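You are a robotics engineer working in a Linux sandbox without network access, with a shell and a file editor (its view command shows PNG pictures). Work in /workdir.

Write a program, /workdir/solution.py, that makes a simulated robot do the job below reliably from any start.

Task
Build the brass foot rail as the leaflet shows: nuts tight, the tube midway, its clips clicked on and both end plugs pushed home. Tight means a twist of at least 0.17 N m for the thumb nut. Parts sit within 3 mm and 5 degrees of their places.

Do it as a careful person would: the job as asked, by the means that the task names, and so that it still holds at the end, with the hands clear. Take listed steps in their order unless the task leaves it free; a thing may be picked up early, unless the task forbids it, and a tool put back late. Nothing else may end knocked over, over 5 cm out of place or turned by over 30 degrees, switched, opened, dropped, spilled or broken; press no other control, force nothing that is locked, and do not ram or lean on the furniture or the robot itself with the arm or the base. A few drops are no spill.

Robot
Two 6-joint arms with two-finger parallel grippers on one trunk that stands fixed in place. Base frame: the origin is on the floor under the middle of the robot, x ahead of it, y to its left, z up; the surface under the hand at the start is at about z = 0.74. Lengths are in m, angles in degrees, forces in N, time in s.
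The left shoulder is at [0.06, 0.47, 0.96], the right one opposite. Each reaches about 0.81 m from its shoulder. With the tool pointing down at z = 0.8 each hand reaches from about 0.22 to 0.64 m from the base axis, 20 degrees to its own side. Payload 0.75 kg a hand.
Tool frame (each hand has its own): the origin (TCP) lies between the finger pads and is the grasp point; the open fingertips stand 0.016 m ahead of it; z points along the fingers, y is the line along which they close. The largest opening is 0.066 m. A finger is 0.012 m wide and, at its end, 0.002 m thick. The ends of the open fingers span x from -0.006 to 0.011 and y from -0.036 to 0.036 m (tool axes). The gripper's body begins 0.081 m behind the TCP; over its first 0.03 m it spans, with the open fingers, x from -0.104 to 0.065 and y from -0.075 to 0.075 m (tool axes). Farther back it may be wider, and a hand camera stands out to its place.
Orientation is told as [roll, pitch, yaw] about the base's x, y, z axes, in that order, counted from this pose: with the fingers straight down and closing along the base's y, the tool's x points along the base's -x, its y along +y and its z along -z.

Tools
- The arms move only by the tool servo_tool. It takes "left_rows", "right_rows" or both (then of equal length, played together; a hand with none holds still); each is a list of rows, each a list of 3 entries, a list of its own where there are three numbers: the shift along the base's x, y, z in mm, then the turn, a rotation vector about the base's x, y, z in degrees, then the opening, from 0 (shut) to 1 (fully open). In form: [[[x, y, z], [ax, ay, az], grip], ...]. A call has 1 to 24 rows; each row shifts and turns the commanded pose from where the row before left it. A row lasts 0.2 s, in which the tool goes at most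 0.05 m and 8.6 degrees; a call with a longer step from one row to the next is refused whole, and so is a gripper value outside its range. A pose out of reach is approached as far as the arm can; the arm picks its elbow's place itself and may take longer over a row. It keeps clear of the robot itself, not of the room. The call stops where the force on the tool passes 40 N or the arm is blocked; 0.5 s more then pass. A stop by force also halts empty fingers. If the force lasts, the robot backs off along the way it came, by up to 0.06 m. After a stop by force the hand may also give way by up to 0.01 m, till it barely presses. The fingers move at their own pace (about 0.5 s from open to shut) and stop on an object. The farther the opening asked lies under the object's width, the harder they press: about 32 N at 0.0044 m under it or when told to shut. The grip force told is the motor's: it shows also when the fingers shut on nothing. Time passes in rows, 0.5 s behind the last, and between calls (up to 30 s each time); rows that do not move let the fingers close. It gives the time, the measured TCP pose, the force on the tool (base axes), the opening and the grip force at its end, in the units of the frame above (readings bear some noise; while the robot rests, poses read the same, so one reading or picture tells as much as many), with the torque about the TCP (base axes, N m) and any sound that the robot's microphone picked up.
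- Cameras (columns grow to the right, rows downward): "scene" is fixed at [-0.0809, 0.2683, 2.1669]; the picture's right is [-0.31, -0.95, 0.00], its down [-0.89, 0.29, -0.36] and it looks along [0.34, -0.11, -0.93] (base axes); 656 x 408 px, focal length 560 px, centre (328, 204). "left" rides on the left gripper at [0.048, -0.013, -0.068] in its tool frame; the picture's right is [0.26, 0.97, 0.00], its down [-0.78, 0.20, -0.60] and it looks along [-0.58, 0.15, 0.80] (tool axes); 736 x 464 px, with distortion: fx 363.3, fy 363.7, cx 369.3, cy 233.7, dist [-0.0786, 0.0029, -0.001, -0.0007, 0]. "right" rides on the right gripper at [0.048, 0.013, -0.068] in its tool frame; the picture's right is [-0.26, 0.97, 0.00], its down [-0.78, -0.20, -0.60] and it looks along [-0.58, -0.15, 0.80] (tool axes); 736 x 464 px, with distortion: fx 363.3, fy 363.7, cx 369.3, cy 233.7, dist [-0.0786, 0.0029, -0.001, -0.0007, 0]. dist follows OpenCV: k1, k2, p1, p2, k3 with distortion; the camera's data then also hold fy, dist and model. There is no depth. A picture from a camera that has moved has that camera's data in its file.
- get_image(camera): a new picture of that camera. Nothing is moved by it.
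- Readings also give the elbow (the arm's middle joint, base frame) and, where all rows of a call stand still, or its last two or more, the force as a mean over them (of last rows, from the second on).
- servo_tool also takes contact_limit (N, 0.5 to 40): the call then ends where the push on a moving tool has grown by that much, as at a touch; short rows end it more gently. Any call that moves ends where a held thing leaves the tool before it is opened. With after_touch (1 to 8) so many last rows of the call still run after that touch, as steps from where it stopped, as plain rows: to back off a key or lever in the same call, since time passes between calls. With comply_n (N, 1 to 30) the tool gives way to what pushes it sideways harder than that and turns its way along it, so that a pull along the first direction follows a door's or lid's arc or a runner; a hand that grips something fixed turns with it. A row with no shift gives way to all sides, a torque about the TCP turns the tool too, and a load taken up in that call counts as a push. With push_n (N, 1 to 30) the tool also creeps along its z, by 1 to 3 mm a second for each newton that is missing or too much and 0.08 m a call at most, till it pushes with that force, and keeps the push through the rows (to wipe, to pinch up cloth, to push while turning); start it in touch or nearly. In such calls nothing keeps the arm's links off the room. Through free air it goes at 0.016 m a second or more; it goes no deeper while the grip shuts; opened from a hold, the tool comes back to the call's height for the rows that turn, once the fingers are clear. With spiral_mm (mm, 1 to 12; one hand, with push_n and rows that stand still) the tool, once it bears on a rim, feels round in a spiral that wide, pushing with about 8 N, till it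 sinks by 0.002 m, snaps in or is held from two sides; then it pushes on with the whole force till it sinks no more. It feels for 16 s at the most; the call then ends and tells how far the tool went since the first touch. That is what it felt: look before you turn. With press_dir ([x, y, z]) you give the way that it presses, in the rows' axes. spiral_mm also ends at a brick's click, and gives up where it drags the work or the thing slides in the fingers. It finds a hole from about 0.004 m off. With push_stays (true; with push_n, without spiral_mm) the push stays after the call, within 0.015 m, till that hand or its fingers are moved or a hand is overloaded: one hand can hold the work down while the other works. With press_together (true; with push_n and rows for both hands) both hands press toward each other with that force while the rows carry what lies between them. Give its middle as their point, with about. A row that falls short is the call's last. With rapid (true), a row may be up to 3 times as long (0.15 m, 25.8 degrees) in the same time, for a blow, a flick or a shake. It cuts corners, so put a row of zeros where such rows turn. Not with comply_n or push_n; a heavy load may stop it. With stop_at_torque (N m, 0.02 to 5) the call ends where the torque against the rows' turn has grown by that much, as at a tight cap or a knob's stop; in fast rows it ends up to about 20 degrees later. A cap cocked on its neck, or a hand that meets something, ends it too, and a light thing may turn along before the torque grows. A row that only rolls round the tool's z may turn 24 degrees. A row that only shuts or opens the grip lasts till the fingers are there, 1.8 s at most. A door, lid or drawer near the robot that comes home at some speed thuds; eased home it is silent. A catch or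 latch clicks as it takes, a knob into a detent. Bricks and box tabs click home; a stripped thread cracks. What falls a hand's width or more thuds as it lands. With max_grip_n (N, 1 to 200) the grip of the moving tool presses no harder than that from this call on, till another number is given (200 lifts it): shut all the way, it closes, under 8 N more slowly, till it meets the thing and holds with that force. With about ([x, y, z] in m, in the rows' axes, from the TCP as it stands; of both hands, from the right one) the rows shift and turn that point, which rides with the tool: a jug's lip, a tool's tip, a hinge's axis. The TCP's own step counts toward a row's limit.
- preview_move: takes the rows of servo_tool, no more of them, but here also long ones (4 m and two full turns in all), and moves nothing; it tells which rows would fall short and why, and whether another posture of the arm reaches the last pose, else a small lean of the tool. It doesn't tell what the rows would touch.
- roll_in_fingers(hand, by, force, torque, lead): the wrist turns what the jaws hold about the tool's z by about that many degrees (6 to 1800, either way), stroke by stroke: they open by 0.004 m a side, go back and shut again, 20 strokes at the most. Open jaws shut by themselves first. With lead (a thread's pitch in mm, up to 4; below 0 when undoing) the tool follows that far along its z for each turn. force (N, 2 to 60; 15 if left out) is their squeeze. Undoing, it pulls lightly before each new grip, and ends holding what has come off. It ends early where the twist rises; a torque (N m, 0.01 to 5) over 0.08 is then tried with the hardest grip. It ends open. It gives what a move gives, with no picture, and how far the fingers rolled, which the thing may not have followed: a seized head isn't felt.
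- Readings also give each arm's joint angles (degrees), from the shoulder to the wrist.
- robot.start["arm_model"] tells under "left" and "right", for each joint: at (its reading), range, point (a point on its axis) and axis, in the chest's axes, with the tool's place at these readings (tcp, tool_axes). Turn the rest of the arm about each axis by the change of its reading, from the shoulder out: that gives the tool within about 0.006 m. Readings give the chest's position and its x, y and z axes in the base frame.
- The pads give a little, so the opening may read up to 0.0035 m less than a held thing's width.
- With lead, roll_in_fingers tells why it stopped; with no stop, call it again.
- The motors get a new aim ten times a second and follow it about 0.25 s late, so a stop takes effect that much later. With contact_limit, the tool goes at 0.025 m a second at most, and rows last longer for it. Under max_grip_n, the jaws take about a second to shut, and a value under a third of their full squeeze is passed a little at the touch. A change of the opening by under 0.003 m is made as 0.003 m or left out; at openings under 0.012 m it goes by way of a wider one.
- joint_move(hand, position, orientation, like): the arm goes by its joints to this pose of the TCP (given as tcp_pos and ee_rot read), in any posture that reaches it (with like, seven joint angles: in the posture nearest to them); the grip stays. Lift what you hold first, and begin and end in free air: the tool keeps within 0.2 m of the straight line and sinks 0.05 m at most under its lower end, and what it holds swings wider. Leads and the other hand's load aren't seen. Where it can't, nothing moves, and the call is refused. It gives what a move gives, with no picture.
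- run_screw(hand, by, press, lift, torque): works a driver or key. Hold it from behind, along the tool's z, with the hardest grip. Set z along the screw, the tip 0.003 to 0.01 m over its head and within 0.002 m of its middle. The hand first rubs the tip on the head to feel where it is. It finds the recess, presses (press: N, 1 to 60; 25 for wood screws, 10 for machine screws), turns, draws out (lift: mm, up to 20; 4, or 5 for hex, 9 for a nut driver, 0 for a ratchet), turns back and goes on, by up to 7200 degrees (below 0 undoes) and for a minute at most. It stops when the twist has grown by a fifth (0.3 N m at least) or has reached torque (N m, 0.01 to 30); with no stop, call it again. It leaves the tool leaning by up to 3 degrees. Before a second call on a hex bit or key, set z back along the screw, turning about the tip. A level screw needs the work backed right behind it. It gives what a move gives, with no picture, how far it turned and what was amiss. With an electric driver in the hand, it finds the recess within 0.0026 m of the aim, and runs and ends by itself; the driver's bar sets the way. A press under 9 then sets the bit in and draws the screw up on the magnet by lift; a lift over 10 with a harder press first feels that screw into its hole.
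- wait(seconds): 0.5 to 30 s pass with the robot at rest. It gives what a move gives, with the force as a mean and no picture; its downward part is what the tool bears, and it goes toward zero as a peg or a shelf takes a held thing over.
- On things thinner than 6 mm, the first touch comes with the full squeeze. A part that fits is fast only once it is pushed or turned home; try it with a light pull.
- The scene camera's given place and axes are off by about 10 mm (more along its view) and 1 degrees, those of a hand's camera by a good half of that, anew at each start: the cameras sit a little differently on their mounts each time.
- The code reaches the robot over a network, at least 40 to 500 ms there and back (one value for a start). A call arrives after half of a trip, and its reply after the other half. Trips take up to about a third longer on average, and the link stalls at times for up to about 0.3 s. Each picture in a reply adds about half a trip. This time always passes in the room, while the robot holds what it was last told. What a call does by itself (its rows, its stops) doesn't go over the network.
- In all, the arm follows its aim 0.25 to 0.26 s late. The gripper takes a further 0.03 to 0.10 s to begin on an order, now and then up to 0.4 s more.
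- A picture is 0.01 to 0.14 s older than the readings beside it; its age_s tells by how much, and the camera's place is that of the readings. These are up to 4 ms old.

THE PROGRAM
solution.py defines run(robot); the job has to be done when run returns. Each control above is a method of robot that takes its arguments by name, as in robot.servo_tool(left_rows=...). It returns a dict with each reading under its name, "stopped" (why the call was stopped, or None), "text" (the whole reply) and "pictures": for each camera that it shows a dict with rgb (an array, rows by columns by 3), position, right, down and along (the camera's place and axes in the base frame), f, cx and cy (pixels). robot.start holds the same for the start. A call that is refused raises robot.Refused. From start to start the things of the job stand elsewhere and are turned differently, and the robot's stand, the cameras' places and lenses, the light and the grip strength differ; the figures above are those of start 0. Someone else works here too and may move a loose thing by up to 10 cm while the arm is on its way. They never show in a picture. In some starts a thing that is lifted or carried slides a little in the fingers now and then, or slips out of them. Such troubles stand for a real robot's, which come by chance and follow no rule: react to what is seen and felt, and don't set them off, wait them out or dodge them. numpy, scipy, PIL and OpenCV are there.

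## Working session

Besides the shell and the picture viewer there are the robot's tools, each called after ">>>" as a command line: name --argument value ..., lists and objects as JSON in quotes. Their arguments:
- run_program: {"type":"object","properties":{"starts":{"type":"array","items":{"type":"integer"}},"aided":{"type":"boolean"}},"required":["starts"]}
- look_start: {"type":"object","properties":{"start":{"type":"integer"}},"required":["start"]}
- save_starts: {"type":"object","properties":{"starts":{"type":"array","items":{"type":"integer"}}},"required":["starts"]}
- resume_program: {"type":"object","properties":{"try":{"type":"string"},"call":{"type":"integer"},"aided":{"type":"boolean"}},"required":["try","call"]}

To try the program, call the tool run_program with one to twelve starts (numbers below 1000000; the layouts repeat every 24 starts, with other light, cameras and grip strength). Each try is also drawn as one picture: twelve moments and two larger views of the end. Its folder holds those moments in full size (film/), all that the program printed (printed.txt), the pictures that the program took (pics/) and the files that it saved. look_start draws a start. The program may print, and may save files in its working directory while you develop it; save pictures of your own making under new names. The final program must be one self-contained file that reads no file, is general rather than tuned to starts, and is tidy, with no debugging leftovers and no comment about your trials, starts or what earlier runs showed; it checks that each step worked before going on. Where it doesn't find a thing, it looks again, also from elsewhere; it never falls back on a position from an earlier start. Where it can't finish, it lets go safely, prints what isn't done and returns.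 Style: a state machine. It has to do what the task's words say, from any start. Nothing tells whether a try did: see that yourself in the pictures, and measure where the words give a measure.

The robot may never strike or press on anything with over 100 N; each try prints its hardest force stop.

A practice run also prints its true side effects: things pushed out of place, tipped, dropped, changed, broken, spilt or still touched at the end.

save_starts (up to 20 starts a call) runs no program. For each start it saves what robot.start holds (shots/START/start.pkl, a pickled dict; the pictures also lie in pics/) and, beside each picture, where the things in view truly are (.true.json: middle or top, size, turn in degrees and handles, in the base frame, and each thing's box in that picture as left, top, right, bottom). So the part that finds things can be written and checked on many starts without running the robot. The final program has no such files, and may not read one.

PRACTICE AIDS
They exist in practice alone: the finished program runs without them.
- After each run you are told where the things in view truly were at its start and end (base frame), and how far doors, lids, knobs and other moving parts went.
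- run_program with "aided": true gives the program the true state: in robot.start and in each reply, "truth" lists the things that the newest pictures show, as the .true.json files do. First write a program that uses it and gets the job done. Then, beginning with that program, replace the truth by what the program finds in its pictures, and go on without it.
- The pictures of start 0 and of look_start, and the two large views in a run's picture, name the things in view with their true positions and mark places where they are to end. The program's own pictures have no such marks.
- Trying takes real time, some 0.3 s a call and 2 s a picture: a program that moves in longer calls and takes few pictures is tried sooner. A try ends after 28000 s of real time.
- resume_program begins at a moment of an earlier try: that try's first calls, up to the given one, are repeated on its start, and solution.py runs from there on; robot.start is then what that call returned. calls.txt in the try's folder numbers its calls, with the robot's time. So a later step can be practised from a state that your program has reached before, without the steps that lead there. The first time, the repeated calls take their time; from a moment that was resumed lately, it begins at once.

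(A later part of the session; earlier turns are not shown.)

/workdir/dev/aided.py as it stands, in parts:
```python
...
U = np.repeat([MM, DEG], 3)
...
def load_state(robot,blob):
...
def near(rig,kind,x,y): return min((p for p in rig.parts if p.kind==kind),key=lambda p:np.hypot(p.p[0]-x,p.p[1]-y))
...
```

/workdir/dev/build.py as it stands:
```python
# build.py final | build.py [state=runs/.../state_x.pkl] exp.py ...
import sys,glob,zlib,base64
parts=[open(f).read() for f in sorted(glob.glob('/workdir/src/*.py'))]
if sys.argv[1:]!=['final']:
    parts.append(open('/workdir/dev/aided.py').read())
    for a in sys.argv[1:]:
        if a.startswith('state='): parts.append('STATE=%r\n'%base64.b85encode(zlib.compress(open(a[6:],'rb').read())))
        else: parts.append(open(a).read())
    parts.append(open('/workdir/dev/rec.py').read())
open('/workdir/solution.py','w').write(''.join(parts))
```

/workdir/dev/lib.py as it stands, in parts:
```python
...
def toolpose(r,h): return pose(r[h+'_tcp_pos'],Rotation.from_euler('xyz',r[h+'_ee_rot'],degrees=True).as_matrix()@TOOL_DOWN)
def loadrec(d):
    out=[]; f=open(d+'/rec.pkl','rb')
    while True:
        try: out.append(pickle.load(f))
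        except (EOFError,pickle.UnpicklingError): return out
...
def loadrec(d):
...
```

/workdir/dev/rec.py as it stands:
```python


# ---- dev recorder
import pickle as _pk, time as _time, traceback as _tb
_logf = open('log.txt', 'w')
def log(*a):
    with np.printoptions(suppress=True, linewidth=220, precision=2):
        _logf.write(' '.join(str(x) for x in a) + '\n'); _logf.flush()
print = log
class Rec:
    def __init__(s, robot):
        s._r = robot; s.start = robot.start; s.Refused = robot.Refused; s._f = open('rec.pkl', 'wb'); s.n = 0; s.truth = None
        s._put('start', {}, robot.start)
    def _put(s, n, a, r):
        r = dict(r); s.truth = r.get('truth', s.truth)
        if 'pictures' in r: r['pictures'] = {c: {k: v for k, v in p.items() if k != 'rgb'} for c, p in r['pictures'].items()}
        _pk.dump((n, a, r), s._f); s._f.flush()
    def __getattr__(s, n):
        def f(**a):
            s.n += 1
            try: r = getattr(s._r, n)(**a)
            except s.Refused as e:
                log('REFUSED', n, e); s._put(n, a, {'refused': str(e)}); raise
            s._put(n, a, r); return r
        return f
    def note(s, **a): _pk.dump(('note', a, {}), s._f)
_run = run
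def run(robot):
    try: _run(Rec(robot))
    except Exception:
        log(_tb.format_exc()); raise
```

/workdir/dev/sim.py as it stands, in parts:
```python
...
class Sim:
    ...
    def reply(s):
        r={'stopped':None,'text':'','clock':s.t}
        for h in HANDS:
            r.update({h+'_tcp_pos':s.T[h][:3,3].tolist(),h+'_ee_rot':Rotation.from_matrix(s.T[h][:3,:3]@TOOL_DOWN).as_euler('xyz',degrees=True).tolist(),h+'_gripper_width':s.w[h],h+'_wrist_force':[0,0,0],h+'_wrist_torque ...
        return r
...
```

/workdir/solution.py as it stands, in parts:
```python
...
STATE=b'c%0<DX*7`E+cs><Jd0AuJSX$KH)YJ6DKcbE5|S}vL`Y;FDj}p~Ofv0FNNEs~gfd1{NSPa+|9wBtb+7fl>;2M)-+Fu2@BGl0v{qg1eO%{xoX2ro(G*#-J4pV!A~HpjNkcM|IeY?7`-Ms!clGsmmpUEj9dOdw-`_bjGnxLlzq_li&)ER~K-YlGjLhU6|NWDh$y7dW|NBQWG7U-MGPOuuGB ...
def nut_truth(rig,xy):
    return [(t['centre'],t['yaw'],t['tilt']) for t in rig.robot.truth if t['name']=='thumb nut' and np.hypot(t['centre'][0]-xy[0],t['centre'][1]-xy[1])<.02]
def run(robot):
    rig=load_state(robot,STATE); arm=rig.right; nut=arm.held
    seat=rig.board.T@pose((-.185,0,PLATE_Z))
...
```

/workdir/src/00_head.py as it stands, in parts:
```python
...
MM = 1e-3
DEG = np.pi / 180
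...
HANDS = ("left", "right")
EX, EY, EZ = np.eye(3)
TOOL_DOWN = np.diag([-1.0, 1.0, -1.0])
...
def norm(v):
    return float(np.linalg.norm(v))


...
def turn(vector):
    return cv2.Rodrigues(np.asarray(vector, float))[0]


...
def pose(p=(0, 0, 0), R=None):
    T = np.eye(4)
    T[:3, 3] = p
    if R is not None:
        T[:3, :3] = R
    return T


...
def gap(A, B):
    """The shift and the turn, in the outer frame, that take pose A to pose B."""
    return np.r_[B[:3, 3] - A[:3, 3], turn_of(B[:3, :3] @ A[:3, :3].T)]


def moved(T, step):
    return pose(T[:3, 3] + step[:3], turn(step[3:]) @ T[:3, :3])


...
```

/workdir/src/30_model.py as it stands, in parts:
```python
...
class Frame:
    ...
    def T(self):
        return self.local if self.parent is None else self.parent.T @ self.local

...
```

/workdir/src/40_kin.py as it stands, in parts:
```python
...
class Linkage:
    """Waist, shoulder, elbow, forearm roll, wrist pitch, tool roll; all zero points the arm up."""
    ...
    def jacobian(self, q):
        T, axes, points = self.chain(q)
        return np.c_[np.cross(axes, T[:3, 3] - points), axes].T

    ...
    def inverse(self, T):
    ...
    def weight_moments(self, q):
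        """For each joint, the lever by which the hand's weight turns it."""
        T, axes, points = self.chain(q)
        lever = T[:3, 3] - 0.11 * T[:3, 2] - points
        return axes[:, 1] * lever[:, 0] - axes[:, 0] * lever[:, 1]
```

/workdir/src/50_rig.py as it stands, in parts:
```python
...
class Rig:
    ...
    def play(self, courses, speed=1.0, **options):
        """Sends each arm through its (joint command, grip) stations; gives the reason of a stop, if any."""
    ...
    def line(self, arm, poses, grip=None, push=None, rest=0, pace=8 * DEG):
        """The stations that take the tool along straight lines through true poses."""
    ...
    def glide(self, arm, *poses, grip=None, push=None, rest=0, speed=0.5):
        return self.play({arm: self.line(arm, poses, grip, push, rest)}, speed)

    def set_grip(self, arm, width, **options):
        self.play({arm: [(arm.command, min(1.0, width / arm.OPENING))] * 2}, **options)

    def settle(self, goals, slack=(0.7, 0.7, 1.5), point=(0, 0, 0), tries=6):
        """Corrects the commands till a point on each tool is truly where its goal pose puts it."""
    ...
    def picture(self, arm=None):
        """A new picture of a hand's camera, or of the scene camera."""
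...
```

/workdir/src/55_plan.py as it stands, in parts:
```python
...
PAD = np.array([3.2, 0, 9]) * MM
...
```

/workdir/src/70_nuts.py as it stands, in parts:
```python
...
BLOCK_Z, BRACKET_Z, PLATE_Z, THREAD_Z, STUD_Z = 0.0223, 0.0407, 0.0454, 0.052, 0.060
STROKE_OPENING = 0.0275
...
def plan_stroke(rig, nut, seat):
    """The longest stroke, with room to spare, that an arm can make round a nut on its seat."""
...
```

```bash
cd /workdir; cat > dev/e5.py <<'E'
def nut_truth(rig,xy):
    return [(t['yaw']) for t in rig.robot.truth if t['name']=='thumb nut' and np.hypot(t['centre'][0]-xy[0],t['centre'][1]-xy[1])<.02]
def run(robot):
    rig=load_state(robot,STATE); arm=rig.right; nut=near(rig,'nut',.46,-.165)
    seat=rig.board.T@pose((-.185,0,PLATE_Z)); k=plan_stroke(rig,nut,seat)
    at=lambda a: seat@pose(R=turn(-EZ*(k.first+a*DEG)))@k.hold.tool
    def show(tag,T,pic=True):
        if pic: rig.picture(arm)
        log(tag,gap(T,arm.T)[[0,1,2,5]]/U[[0,1,2,5]],'lag',(arm.command-arm.q)[5:]/DEG,'w',arm.width,'M',arm.torque[2],nut_truth(rig,seat[:2,3]) if pic else '',rig.reply['stopped'],rig.reply['right_grasp_force'])
    def back(a):
        o=STROKE_OPENING/arm.OPENING; now=[x for x in range(0,166)]; cur=min(now,key=lambda x:norm(gap(at(x),arm.T)[3:]))
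        rig.play({arm:[(arm.command,o)]*2+rig.line(arm,[at(x) for x in np.linspace(cur,a,8)[1:]],o,rest=1,pace=17*DEG)},rapid=True); rig.settle({arm:at(a)},(1,1,1),point=PAD,tries=3); rig.set_grip(arm,0)
    back(20)
    for a in list(range(26,140,6)):
        rig.glide(arm,at(a),rest=1); show(a,at(a),a%12==2 or 60<a<120)
    for lim,sp in ((.15,.5),(.2,.25),(.25,.25),(.3,.25),(.2,.5)):
        back(60); st=rig.play({arm:rig.line(arm,[at(a) for a in range(65,101,5)],rest=1)},sp,stop_at_torque=lim); show(f'lim {lim}',at(60))
E
python3 dev/build.py state=runs/016_start9/state_h.pkl dev/e5.py
```

```text
(no output)
```

>>> resume_program --try "016_start9" --call 235 --aided true

```text
start 9: the program ran to its end; ended at 469 s after 71 calls; force stops 0; side effects: rail nut2 is still touched; picture: runs/017_start9/film.png
truly, at the start (base frame, m): oak block middle [0.392, 0.429, 0.749], turned 0.0 degrees; rail bracket middle [0.635, -0.364, 0.766], turned 103.0 degrees; oak block middle [0.372, 0.273, 0.749], turned -91.0 degrees; rail bracket middle [0.306, -0.294, 0.766], turned 120.0 degrees; brass tube middle [0.28, 0.02, 0.771], turned 180.0 degrees; end plug middle [0.499, -0.29, 0.762], turned -101.0 degrees; end plug middle [0.315, -0.42, 0.762], turned -88.0 degrees; thumb nut middle [0.229, 0.016, 0.746], turned -89.0 degrees; thumb nut middle [0.333, -0.052, 0.746], turned 180.0 degrees; thumb nut middle [0.386, -0.043, 0.746], turned -55.0 degrees; thumb nut middle [0.527, -0.344, 0.746], turned -105.0 degrees; saddle clip middle [0.449, 0.285, 0.757], turned -25.0 degrees; saddle clip middle [0.562, 0.336, 0.757], turned 148.0 degrees; leaflet middle [0.689, 0.015, 0.873], turned -94.0 degrees
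truly, at the end (base frame, m): oak block middle [0.46, 0.155, 0.771], turned -90.0 degrees; rail bracket middle [0.459, -0.116, 0.807], turned 90.0 degrees; oak block middle [0.459, -0.116, 0.771], turned 90.0 degrees; rail bracket middle [0.46, 0.155, 0.807], turned -90.0 degrees; brass tube middle [0.28, 0.02, 0.771], turned 180.0 degrees; end plug middle [0.315, -0.42, 0.762], turned -88.0 degrees; thumb nut middle [0.229, 0.016, 0.746], turned -89.0 degrees; thumb nut middle [0.333, -0.052, 0.746], turned 180.0 degrees; thumb nut middle [0.46, -0.165, 0.792], turned -17.0 degrees; thumb nut middle [0.527, -0.344, 0.746], turned -105.0 degrees; saddle clip middle [0.449, 0.285, 0.757], turned -25.0 degrees; saddle clip middle [0.562, 0.336, 0.757], turned 148.0 degrees; leaflet middle [0.689, 0.015, 0.873], turned -94.0 degrees
```

```bash
cd /workdir; cat $(ls -d runs/* | tail -1)/log.txt
```

```text
26 [ 1.93 -1.06  1.79 -0.16] lag [0.57] w 0.0208 M 0.2 [45.0] None 32.9
32 [ 0.97 -0.73  1.98  0.09] lag [0.83] w 0.0208 M 0.24  None 33.1
38 [ 1.7  -1.21  1.68 -0.21] lag [0.53] w 0.0205 M 0.2 [32.0] None 33.0
44 [ 0.65 -0.99  1.76 -0.15] lag [0.59] w 0.0205 M 0.24  None 32.3
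50 [ 1.13 -1.63  1.65 -0.03] lag [0.84] w 0.0205 M 0.22 [20.0] None 33.1
56 [ 0.47 -1.02  1.49 -0.2 ] lag [0.5] w 0.0205 M 0.14  None 33.3
62 [ 0.7  -1.69  1.22  0.02] lag [0.83] w 0.0205 M 0.14 [8.0] None 33.0
68 [ 0.37 -1.75  1.24  0.05] lag [0.67] w 0.0205 M 0.21 [2.0] None 32.6
74 [ 0.19 -1.72  1.32  0.41] lag [1.09] w 0.0205 M 0.35 [-3.0] None 32.9
80 [-0.07 -1.62  1.16  0.31] lag [0.78] w 0.0208 M 0.33 [-9.0] None 32.6
86 [ 0.08 -0.93  1.13  0.23] lag [1.22] w 0.0208 M 0.29 [-9.0] None 33.2
92 [-0.23 -0.93  1.09  0.34] lag [1.11] w 0.0208 M 0.19 [-9.0] None 32.3
98 [-0.05 -0.31  0.86  0.09] lag [0.71] w 0.0205 M 0.07 [-9.0] None 32.7
104 [-0.12 -0.01  0.86  0.14] lag [0.71] w 0.02 M 0.17 [-9.0] None 33.3
110 [-0.42 -0.21  0.85  0.72] lag [1.03] w 0.02 M 0.35 [-11.0] None 32.8
116 [-0.22  0.03  0.55  0.88] lag [1.21] w 0.0203 M 0.41 [-15.0] None 32.4
122 [0.01 0.51 0.75 0.54] lag [0.85] w 0.0205 M 0.29 [-15.0] None 33.4
128 [0.62 1.19 0.66 0.44] lag [0.6] w 0.0208 M 0.24  None 33.1
134 [-0.2   0.51  0.26  0.15] lag [0.31] w 0.0208 M 0.16 [-15.0] None 32.5
lim 0.15 [  0.32  -1.7   -0.82 -17.34] lag [0.1] w 0.0203 M -0.19 [-16.0] stopped in row 5 (right hand): the torque grew by the amount asked; the commanded pose is now the measured one 32.9
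lim 0.2 [  0.38  -0.28  -0.36 -18.6 ] lag [0.03] w 0.0203 M -0.1 [-16.0] stopped in row 9 (right hand): the torque grew by the amount asked; the commanded pose is now the measured one 32.7
lim 0.25 [  0.33  -0.35  -0.55 -19.02] lag [-0.02] w 0.0203 M -0.11 [-16.0] stopped in row 9 (right hand): the torque grew by the amount asked; the commanded pose is now the measured one 32.7
lim 0.3 [  0.4   -1.2   -0.46 -21.02] lag [0.04] w 0.0203 M -0.06 [-16.0] stopped in row 10 (right hand): the torque grew by the amount asked; the commanded pose is now the measured one 33.0
lim 0.2 [  0.17  -1.75  -0.72 -23.7 ] lag [0.2] w 0.0205 M -0.16 [-17.0] stopped in row 6 (right hand): the torque grew by the amount asked; the commanded pose is now the measured one 32.9
```

```bash
cd /workdir
cat > dev/t21.py <<'E'
exec(open('dev/lib.py').read())
# rebuild commands from rows
def commands(dirs):
    out=[]
    for chain in dirs:
        C={}; last={}; L=None
        for d,upto in chain:
            R=[e for e in loadrec(d) if e[0]!='note']
            if L is None:
                st=R[0][2]; L={h:Linkage(st['arm_model'][h],np.array([0,0,st['chest position'][2]])) for h in HANDS}; n=0
            for name,a,r in R[1:]:
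                n+=1
                if n>upto: n-=1; break
                if name=='joint_move' and 'refused' not in r:
                    C[a['hand']]=pose(a['position'],Rotation.from_euler('xyz',a['orientation'],degrees=True).as_matrix()@TOOL_DOWN)
                if name=='servo_tool':
                    for h in HANDS:
                        if h+'_rows' in a and h in C:
                            qs=[L[h].inverse(C[h])]
                            for row in a[h+'_rows']:
                                C[h]=moved(C[h],np.r_[np.array(row[0])*MM,np.array(row[1])*DEG]); qs.append(L[h].inverse(C[h]))
                            q=L[h].inverse(toolpose(r,h)); out.append(dict(d=d,n=n,h=h,cmd=np.array(qs),q=q,q0=last.get(h,q),w=r[h+'_gripper_width'],gf=r[h+'_grasp_force'],mom=L[h].weight_moments(q),J=L[h].jacobian(q),F=r[h+'_wrist_force'],z=r[h+'_tcp_pos'][2]))
                    if r['stopped']: C={}
                if name in('servo_tool','joint_move') and 'refused' not in r:
                    for h in HANDS: last[h]=L[h].inverse(toolpose(r,h))
    return out
if __name__=='__main__':
    D=commands([[('runs/011_start9',30),('runs/012_start9',162),('runs/013_start9',190)]])
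    for j in (1,2,0):
        print('joint',j)
        for e in D:
            dq=(e['q']-e['q0'])[j]/DEG
            if abs(dq)>.15 and e['n']>12: print(f"({e['n']}{e['h'][0]} w{e['w']*1e3:.0f} m{e['mom'][j]:.2f} d{dq:+.1f} e{(e['q']-e['cmd'][-1])[j]/DEG:+.2f})",end=' ')
        print()
E
python3 dev/t21.py | cut -c1-4200
```

```text
joint 1
(17l w66 m0.50 d+43.9 e+0.22) (19l w66 m0.52 d+10.5 e+0.25) (21l w66 m0.51 d-9.6 e+1.96) (23l w66 m0.21 d-62.3 e+1.08) (24r w66 m0.52 d+50.1 e+0.04) (26r w66 m0.52 d+3.4 e+0.53) (28r w66 m0.53 d-4.2 e+2.24) (30r w66 m0.20 d-69.0 e+0.83) (31l w66 m0.37 d+48.6 e-0.18) (33l w66 m0.37 d+4.9 e-0.02) (34l w66 m0.37 d+3.3 e+0.21) (36l w49 m0.38 d-7.1 e+1.65) (37l w49 m0.51 d+21.9 e+0.09) (39l w49 m0.51 d+2.2 e+0.35) (40l w49 m0.51 d+1.2 e+0.14) (42l w66 m0.51 d-5.9 e+2.07) (44l w66 m0.21 d-69.4 e+0.67) (45r w66 m0.58 d+89.0 e+0.46) (47r w66 m0.58 d+2.9 e+0.73) (50r w66 m0.59 d-0.6 e+2.05) (51r w66 m0.59 d+2.0 e+0.34) (54r w49 m0.58 d+0.3 e+0.43) (55r w49 m0.58 d-4.4 e+1.63) (56r w49 m0.55 d-11.4 e+2.31) (58r w49 m0.55 d+0.4 e+0.50) (65r w49 m0.55 d+1.1 e+0.43) (66r w49 m0.55 d+0.7 e+0.37) (67r w49 m0.55 d+1.7 e-0.48) (70r w62 m0.55 d+0.4 e+0.02) (71r w62 m0.55 d-4.9 e+2.02) (73r w62 m0.20 d-77.1 e+0.49) (74l w66 m0.34 d+45.2 e+0.28) (76l w66 m0.35 d+5.1 e+0.02) (77l w66 m0.35 d+3.4 e+0.08) (79l w66 m0.34 d+0.3 e+0.32) (80l w66 m0.34 d-0.5 e+1.35) (81l w66 m0.34 d+0.5 e+0.10) (83l w49 m0.34 d-7.8 e+1.61) (84l w49 m0.51 d+23.2 e+0.87) (86l w49 m0.52 d+1.8 e+0.47) (88l w49 m0.51 d+0.4 e+0.56) (90l w49 m0.51 d-0.2 e+2.30) (91l w49 m0.52 d-0.2 e+2.18) (94l w49 m0.51 d+0.2 e-0.41) (95l w49 m0.51 d+1.4 e+0.19) (96l w49 m0.51 d+2.4 e-0.13) (99l w62 m0.51 d+0.2 e-0.04) (100l w62 m0.52 d-5.2 e+2.26) (102l w62 m0.20 d-70.1 e+0.42) (103r w66 m0.55 d+75.0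 e+0.50) (105r w42 m0.56 d+4.0 e+0.51) (107r w42 m0.56 d+2.5 e+0.28) (110r w24 m0.56 d-3.5 e+2.86) (111r w24 m0.52 d-10.7 e+2.55) (113r w24 m0.52 d+1.8 e+0.83) (120r w24 m0.52 d+0.3 e-0.50) (121r w24 m0.52 d+1.0 e-0.35) (122r w24 m0.52 d+0.6 e+0.20) (125r w36 m0.51 d-6.6 e+2.10) (127r w66 m0.38 d-8.7 e+1.43) (129r w42 m0.36 d+2.5 e+0.30) (132r w42 m0.35 d+1.6 e+0.14) (134r w24 m0.35 d-7.0 e+1.84) (135r w24 m0.58 d+26.9 e+0.38) (136r w24 m0.58 d+5.2 e+0.62) (138r w24 m0.58 d+2.0 e+0.72) (139r w24 m0.58 d+1.1 e+0.39) (141r w42 m0.57 d-7.5 e+1.87) (143r w42 m0.21 d-77.6 e+0.65) (144r w42 m0.20 d-3.2 e+0.64) (145l w66 m0.51 d+68.5 e+0.45) (147l w42 m0.51 d+3.2 e+0.36) (148l w42 m0.51 d+2.1 e+0.37) (150l w24 m0.51 d-3.8 e+3.08) (151l w24 m0.51 d-1.3 e+2.48) (153l w24 m0.52 d+1.4 e+0.80) (155l w24 m0.52 d+0.8 e+0.57) (156l w24 m0.52 d+0.9 e+0.66) (160l w36 m0.52 d+0.5 e+0.29) (161l w36 m0.52 d-4.4 e+2.16) (163l w36 m0.21 d-67.1 e+0.80) (164r w0 m0.54 d+72.4 e+0.61) (165r w0 m0.54 d+2.7 e+0.55) (166r w0 m0.54 d+0.7 e+0.62) (167r w0 m0.53 d-0.4 e+1.04) (171r w0 m0.53 d-3.8 e+1.87) (172r w66 m0.54 d+5.0 e+0.52) (174r w40 m0.54 d+3.3 e+0.64) (176r w40 m0.54 d+1.9 e+0.41) (177r w40 m0.54 d+0.2 e+0.51) (180r w21 m0.53 d-5.2 e+1.90) (181r w21 m0.50 d-10.0 e+0.23) (183r w21 m0.50 d+1.2 e+0.60) (185r w21 m0.50 d+0.2 e+0.39) (187r w21 m0.50 d+0.2 e+0.61) (189r w21 m0.50 d-0.3 e+1.88) (190r w21 m0.50 d+0.2 e+0.32) 
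joint 2
(17l w66 m0.29 d-51.1 e+1.27) (19l w66 m0.27 d-17.3 e+1.24) (21l w66 m0.29 d+19.9 e+0.16) (23l w66 m0.30 d+54.3 e-0.26) (24r w66 m0.29 d-62.3 e+2.23) (26r w66 m0.27 d-5.6 e+0.96) (28r w66 m0.29 d+10.3 e-0.14) (30r w66 m0.30 d+63.5 e-0.60) (31l w66 m0.21 d-6.8 e+1.27) (33l w66 m0.19 d+0.5 e+0.37) (36l w49 m0.21 d-1.0 e+1.01) (37l w49 m0.26 d-36.4 e+1.53) (41l w66 m0.25 d+0.3 e+0.57) (42l w66 m0.26 d-1.7 e+0.76) (44l w66 m0.30 d+44.6 e-0.15) (45r w66 m0.30 d-80.3 e+1.28) (47r w66 m0.29 d+1.5 e+0.34) (48r w66 m0.29 d-0.2 e+0.11) (49r w66 m0.29 d+0.2 e+0.32) (50r w66 m0.29 d+0.3 e+0.64) (52r w66 m0.29 d+0.2 e+1.07) (54r w49 m0.29 d-0.5 e+0.98) (55r w49 m0.30 d-1.0 e+1.89) (56r w49 m0.29 d+16.5 e+0.25) (58r w49 m0.29 d+2.5 e+0.43) (60r w49 m0.29 d+0.8 e+1.21) (61r w49 m0.29 d-1.1 e+1.32) (62r w49 m0.29 d+0.7 e+0.91) (63r w49 m0.29 d-1.2 e+0.66) (64r w49 m0.29 d+1.1 e+0.33) (65r w49 m0.28 d+0.5 e+0.31) (66r w49 m0.28 d+0.5 e+0.41) (67r w49 m0.28 d+0.4 e+0.05) (71r w62 m0.29 d-2.3 e+1.19) (73r w62 m0.30 d+61.5 e-0.01) (74l w66 m0.20 d-0.3 e+0.19) (76l w66 m0.18 d+0.6 e-0.01) (78l w66 m0.17 d+0.2 e+0.18) (81l w66 m0.16 d+0.3 e+0.33) (83l w49 m0.20 d-1.1 e+0.69) (84l w49 m0.28 d-49.2 e+0.51) (86l w49 m0.27 d+0.6 e+0.15) (88l w49 m0.27 d+0.3 e+0.46) (89l w49 m0.27 d-0.5 e+0.76) (90l w49 m0.27 d+0.5 e+0.27) (91l w49 m0.27 d-0.5 e+0.76) (92l w49 m0.27 d+0.7 e+0.43) (93l w49 m0.27 d-0.9 e+0.60) (94l w49 m0.27 d+1.1 e+0.05) (95l w49 m0.26 d+0.7 e+0.47) (97l w49 m0.26 d+0.2 e+0.06) (100l w62 m0.27 d-2.7 e+0.51) (102l w62 m0.30 d+50.4 e+0.40) (103r w66 m0.30 d-55.4 e+0.97) (105r w42 m0.29 d-0.6 e+1.20) (106r w42 m0.29 d-0.2 e+1.00) (107r w42 m0.29 d-0.8 e+1.60) (108r w42 m0.29 d-0.3 e+1.34) (110r w24 m0.30 d-1.9 e+0.94) (111r w24 m0.29 d+12.4 e+0.31) (115r w24 m0.29 d+0.3 e+0.39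) (116r w24 m0.29 d+0.3 e+0.67) (117r w24 m0.29 d-0.3 e+1.26) (119r w24 m0.29 d+0.4 e+0.22) (121r w24 m0.29 d+0.3 e-0.43) (122r w24 m0.28 d+0.9 e+0.50) (125r w36 m0.30 d-1.3 e+0.77) (127r w66 m0.20 d+29.5 e+0.29) (129r w42 m0.17 d+3.9 e-0.01) (130r w42 m0.17 d+0.2 e+0.19) (131r w42 m0.17 d+0.2 e+0.29) (132r w42 m0.16 d+2.4 e+0.39) (134r w24 m0.19 d-1.1 e+0.86) (135r w24 m0.31 d-62.4 e+1.38) (136r w24 m0.30 d+5.9 e+1.10) (138r w24 m0.30 d-0.2 e+1.22) (139r w24 m0.29 d+0.4 e+1.28) (141r w42 m0.30 d+3.6 e+1.14) (143r w42 m0.30 d+61.5 e+0.28) (144r w42 m0.30 d+2.5 e+0.16) (145l w66 m0.27 d-46.5 e+1.04) (147l w42 m0.26 d+1.3 e+0.17) (148l w42 m0.25 d+0.5 e+0.23) (150l w24 m0.27 d-1.7 e+0.64) (151l w24 m0.28 d-4.5 e+1.56) (155l w24 m0.27 d+1.3 e+0.31) (157l w24 m0.27 d+0.3 e-0.21) (158l w24 m0.27 d-0.2 e+0.46) (161l w36 m0.28 d-4.1 e+0.64) (163l w36 m0.30 d+53.0 e+0.09) (164r w0 m0.29 d-59.7 e+0.96) (165r w0 m0.29 d+2.5 e+0.13) (167r w0 m0.28 d+0.7 e-0.01) (168r w0 m0.28 d-0.2 e-0.05) (171r w0 m0.29 d-3.6 e+1.60) (172r w66 m0.28 d+3.6 e+0.19) (174r w40 m0.27 d+1.1 e-0.06) (176r w40 m0.27 d+0.8 e+0.45) (177r w40 m0.27 d-0.3 e+0.97) (179r w21 m0.27 d-0.2 e+0.71) (180r w21 m0.28 d-0.4 e+1.42) (181r w21 m0.28 d+11.3 e+0.78) (183r w21 m0.27 d+2.3 e+0.67) (187r w21 m0.27 d-0.4 e+0.91) (188r w21 m0.27 d+0.2 e+0.11) (189r w21 m0.27 d+0.4 e+0.47) 
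joint 0
(17l w66 m0.00 d-26.7 e+0.02) (19l w66 m0.00 d-8.4 e+0.26) (21l w66 m0.00 d-0.6 e+0.27) (23l w66 m0.00 d+36.7 e+0.13) (24r w66 m0.00 d+29.5 e-0.28) (26r w66 m0.00 d+7.2 e-0.28) (28r w66 m0.00 d+0.8 e-0.31) (30r w66 m0.00 d-40.0 e+0.28) (31l w66 m0.00 d-24.1 e+0.09) (37l w49 m0.00 d-22.0 e+0.23) (44l w66 m0.00 d+45.4 e-0.79) (45r w66 m0.00 d+52.6 e+0.20) (56r w49 m0.00 d-16.9 e+0.38) (65r w49 m0.00 d+0.2 e+0.15) (73r w62 m0.00 d-35.3 e+0.70) (74l w66 m0.00 d+1.5 e-0.16) (84l w49 m0.00 d-31.2 e+0.04) (86l w49 m0.00 d-0.2 e+0.40) (102l w62 m0.00 d+29.8 e-0.43) (103r w66 m0.00 d+1.8 e-0.26) (111r w24 m0.00 d+34.6 e+0.08) (113r w24 m0.00 d-0.4 e+0.31) (120r w24 m0.00 d-0.2 e-0.02) (121r w24 m0.00 d-0.4 e-0.74) (122r w24 m0.00 d+0.4 e-0.32) (125r w36 m0.00 d+0.6 e-0.30) (127r w66 m0.00 d-10.7 e+0.06) (135r w24 m0.00 d+35.3 e+0.04) (141r w42 m0.00 d+2.4 e-0.14) (143r w42 m0.00 d-61.2 e+0.57) (144r w42 m0.00 d-3.0 e+0.14) (145l w66 m0.00 d-45.7 e+0.22) (151l w24 m0.00 d+16.5 e+0.19) (153l w24 m0.00 d-0.3 e+0.34) (163l w36 m0.00 d+29.0 e-0.45) (164r w0 m0.00 d+34.8 e+0.08) (172r w66 m0.00 d+10.5 e-0.35) (174r w40 m0.00 d+0.2 e-0.30) (181r w21 m0.00 d-15.5 e-0.11) (183r w21 m0.00 d+0.2 e-0.40) (187r w21 m0.00 d+0.2 e-0.28) 
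```

```bash
cd /workdir; ls; ls src dev; wc -l src/*.py
```

```text
dev
pics
runs
shots
solution.py
src
start0
v
dev:
aided.py
base0.py
base1.py
boards.pkl
build.py
cal.pkl
col.py
e0.py
e1.py
e2.py
e3.py
e4.py
e5.py
e_cal.py
e_step.py
fake.py
lay.py
lib.py
mont.py
rec.py
replay.py
servo.pkl
shapefit.py
sim.py
t1.py
t10.py
t11.py
t12.py
t13.py
t14.py
t15.py
t16.py
t17.py
t18.py
t19.py
t2.py
t20.py
t21.py
t3.py
t4.py
t5.py
t6.py
t6b.py
t7.out
t7.py
t8.py
t9.py
truths.py

src:
00_head.py
10_shapes.py
12_kit.py
20_picture.py
30_model.py
35_find.py
40_kin.py
45_arm.py
47_room.py
50_rig.py
55_plan.py
60_carry.py
70_nuts.py
   78 src/00_head.py
  123 src/10_shapes.py
   44 src/12_kit.py
  111 src/20_picture.py
  234 src/30_model.py
   68 src/35_find.py
   52 src/40_kin.py
   97 src/45_arm.py
   75 src/47_room.py
  188 src/50_rig.py
  121 src/55_plan.py
  104 src/60_carry.py
   44 src/70_nuts.py
 1339 total
```

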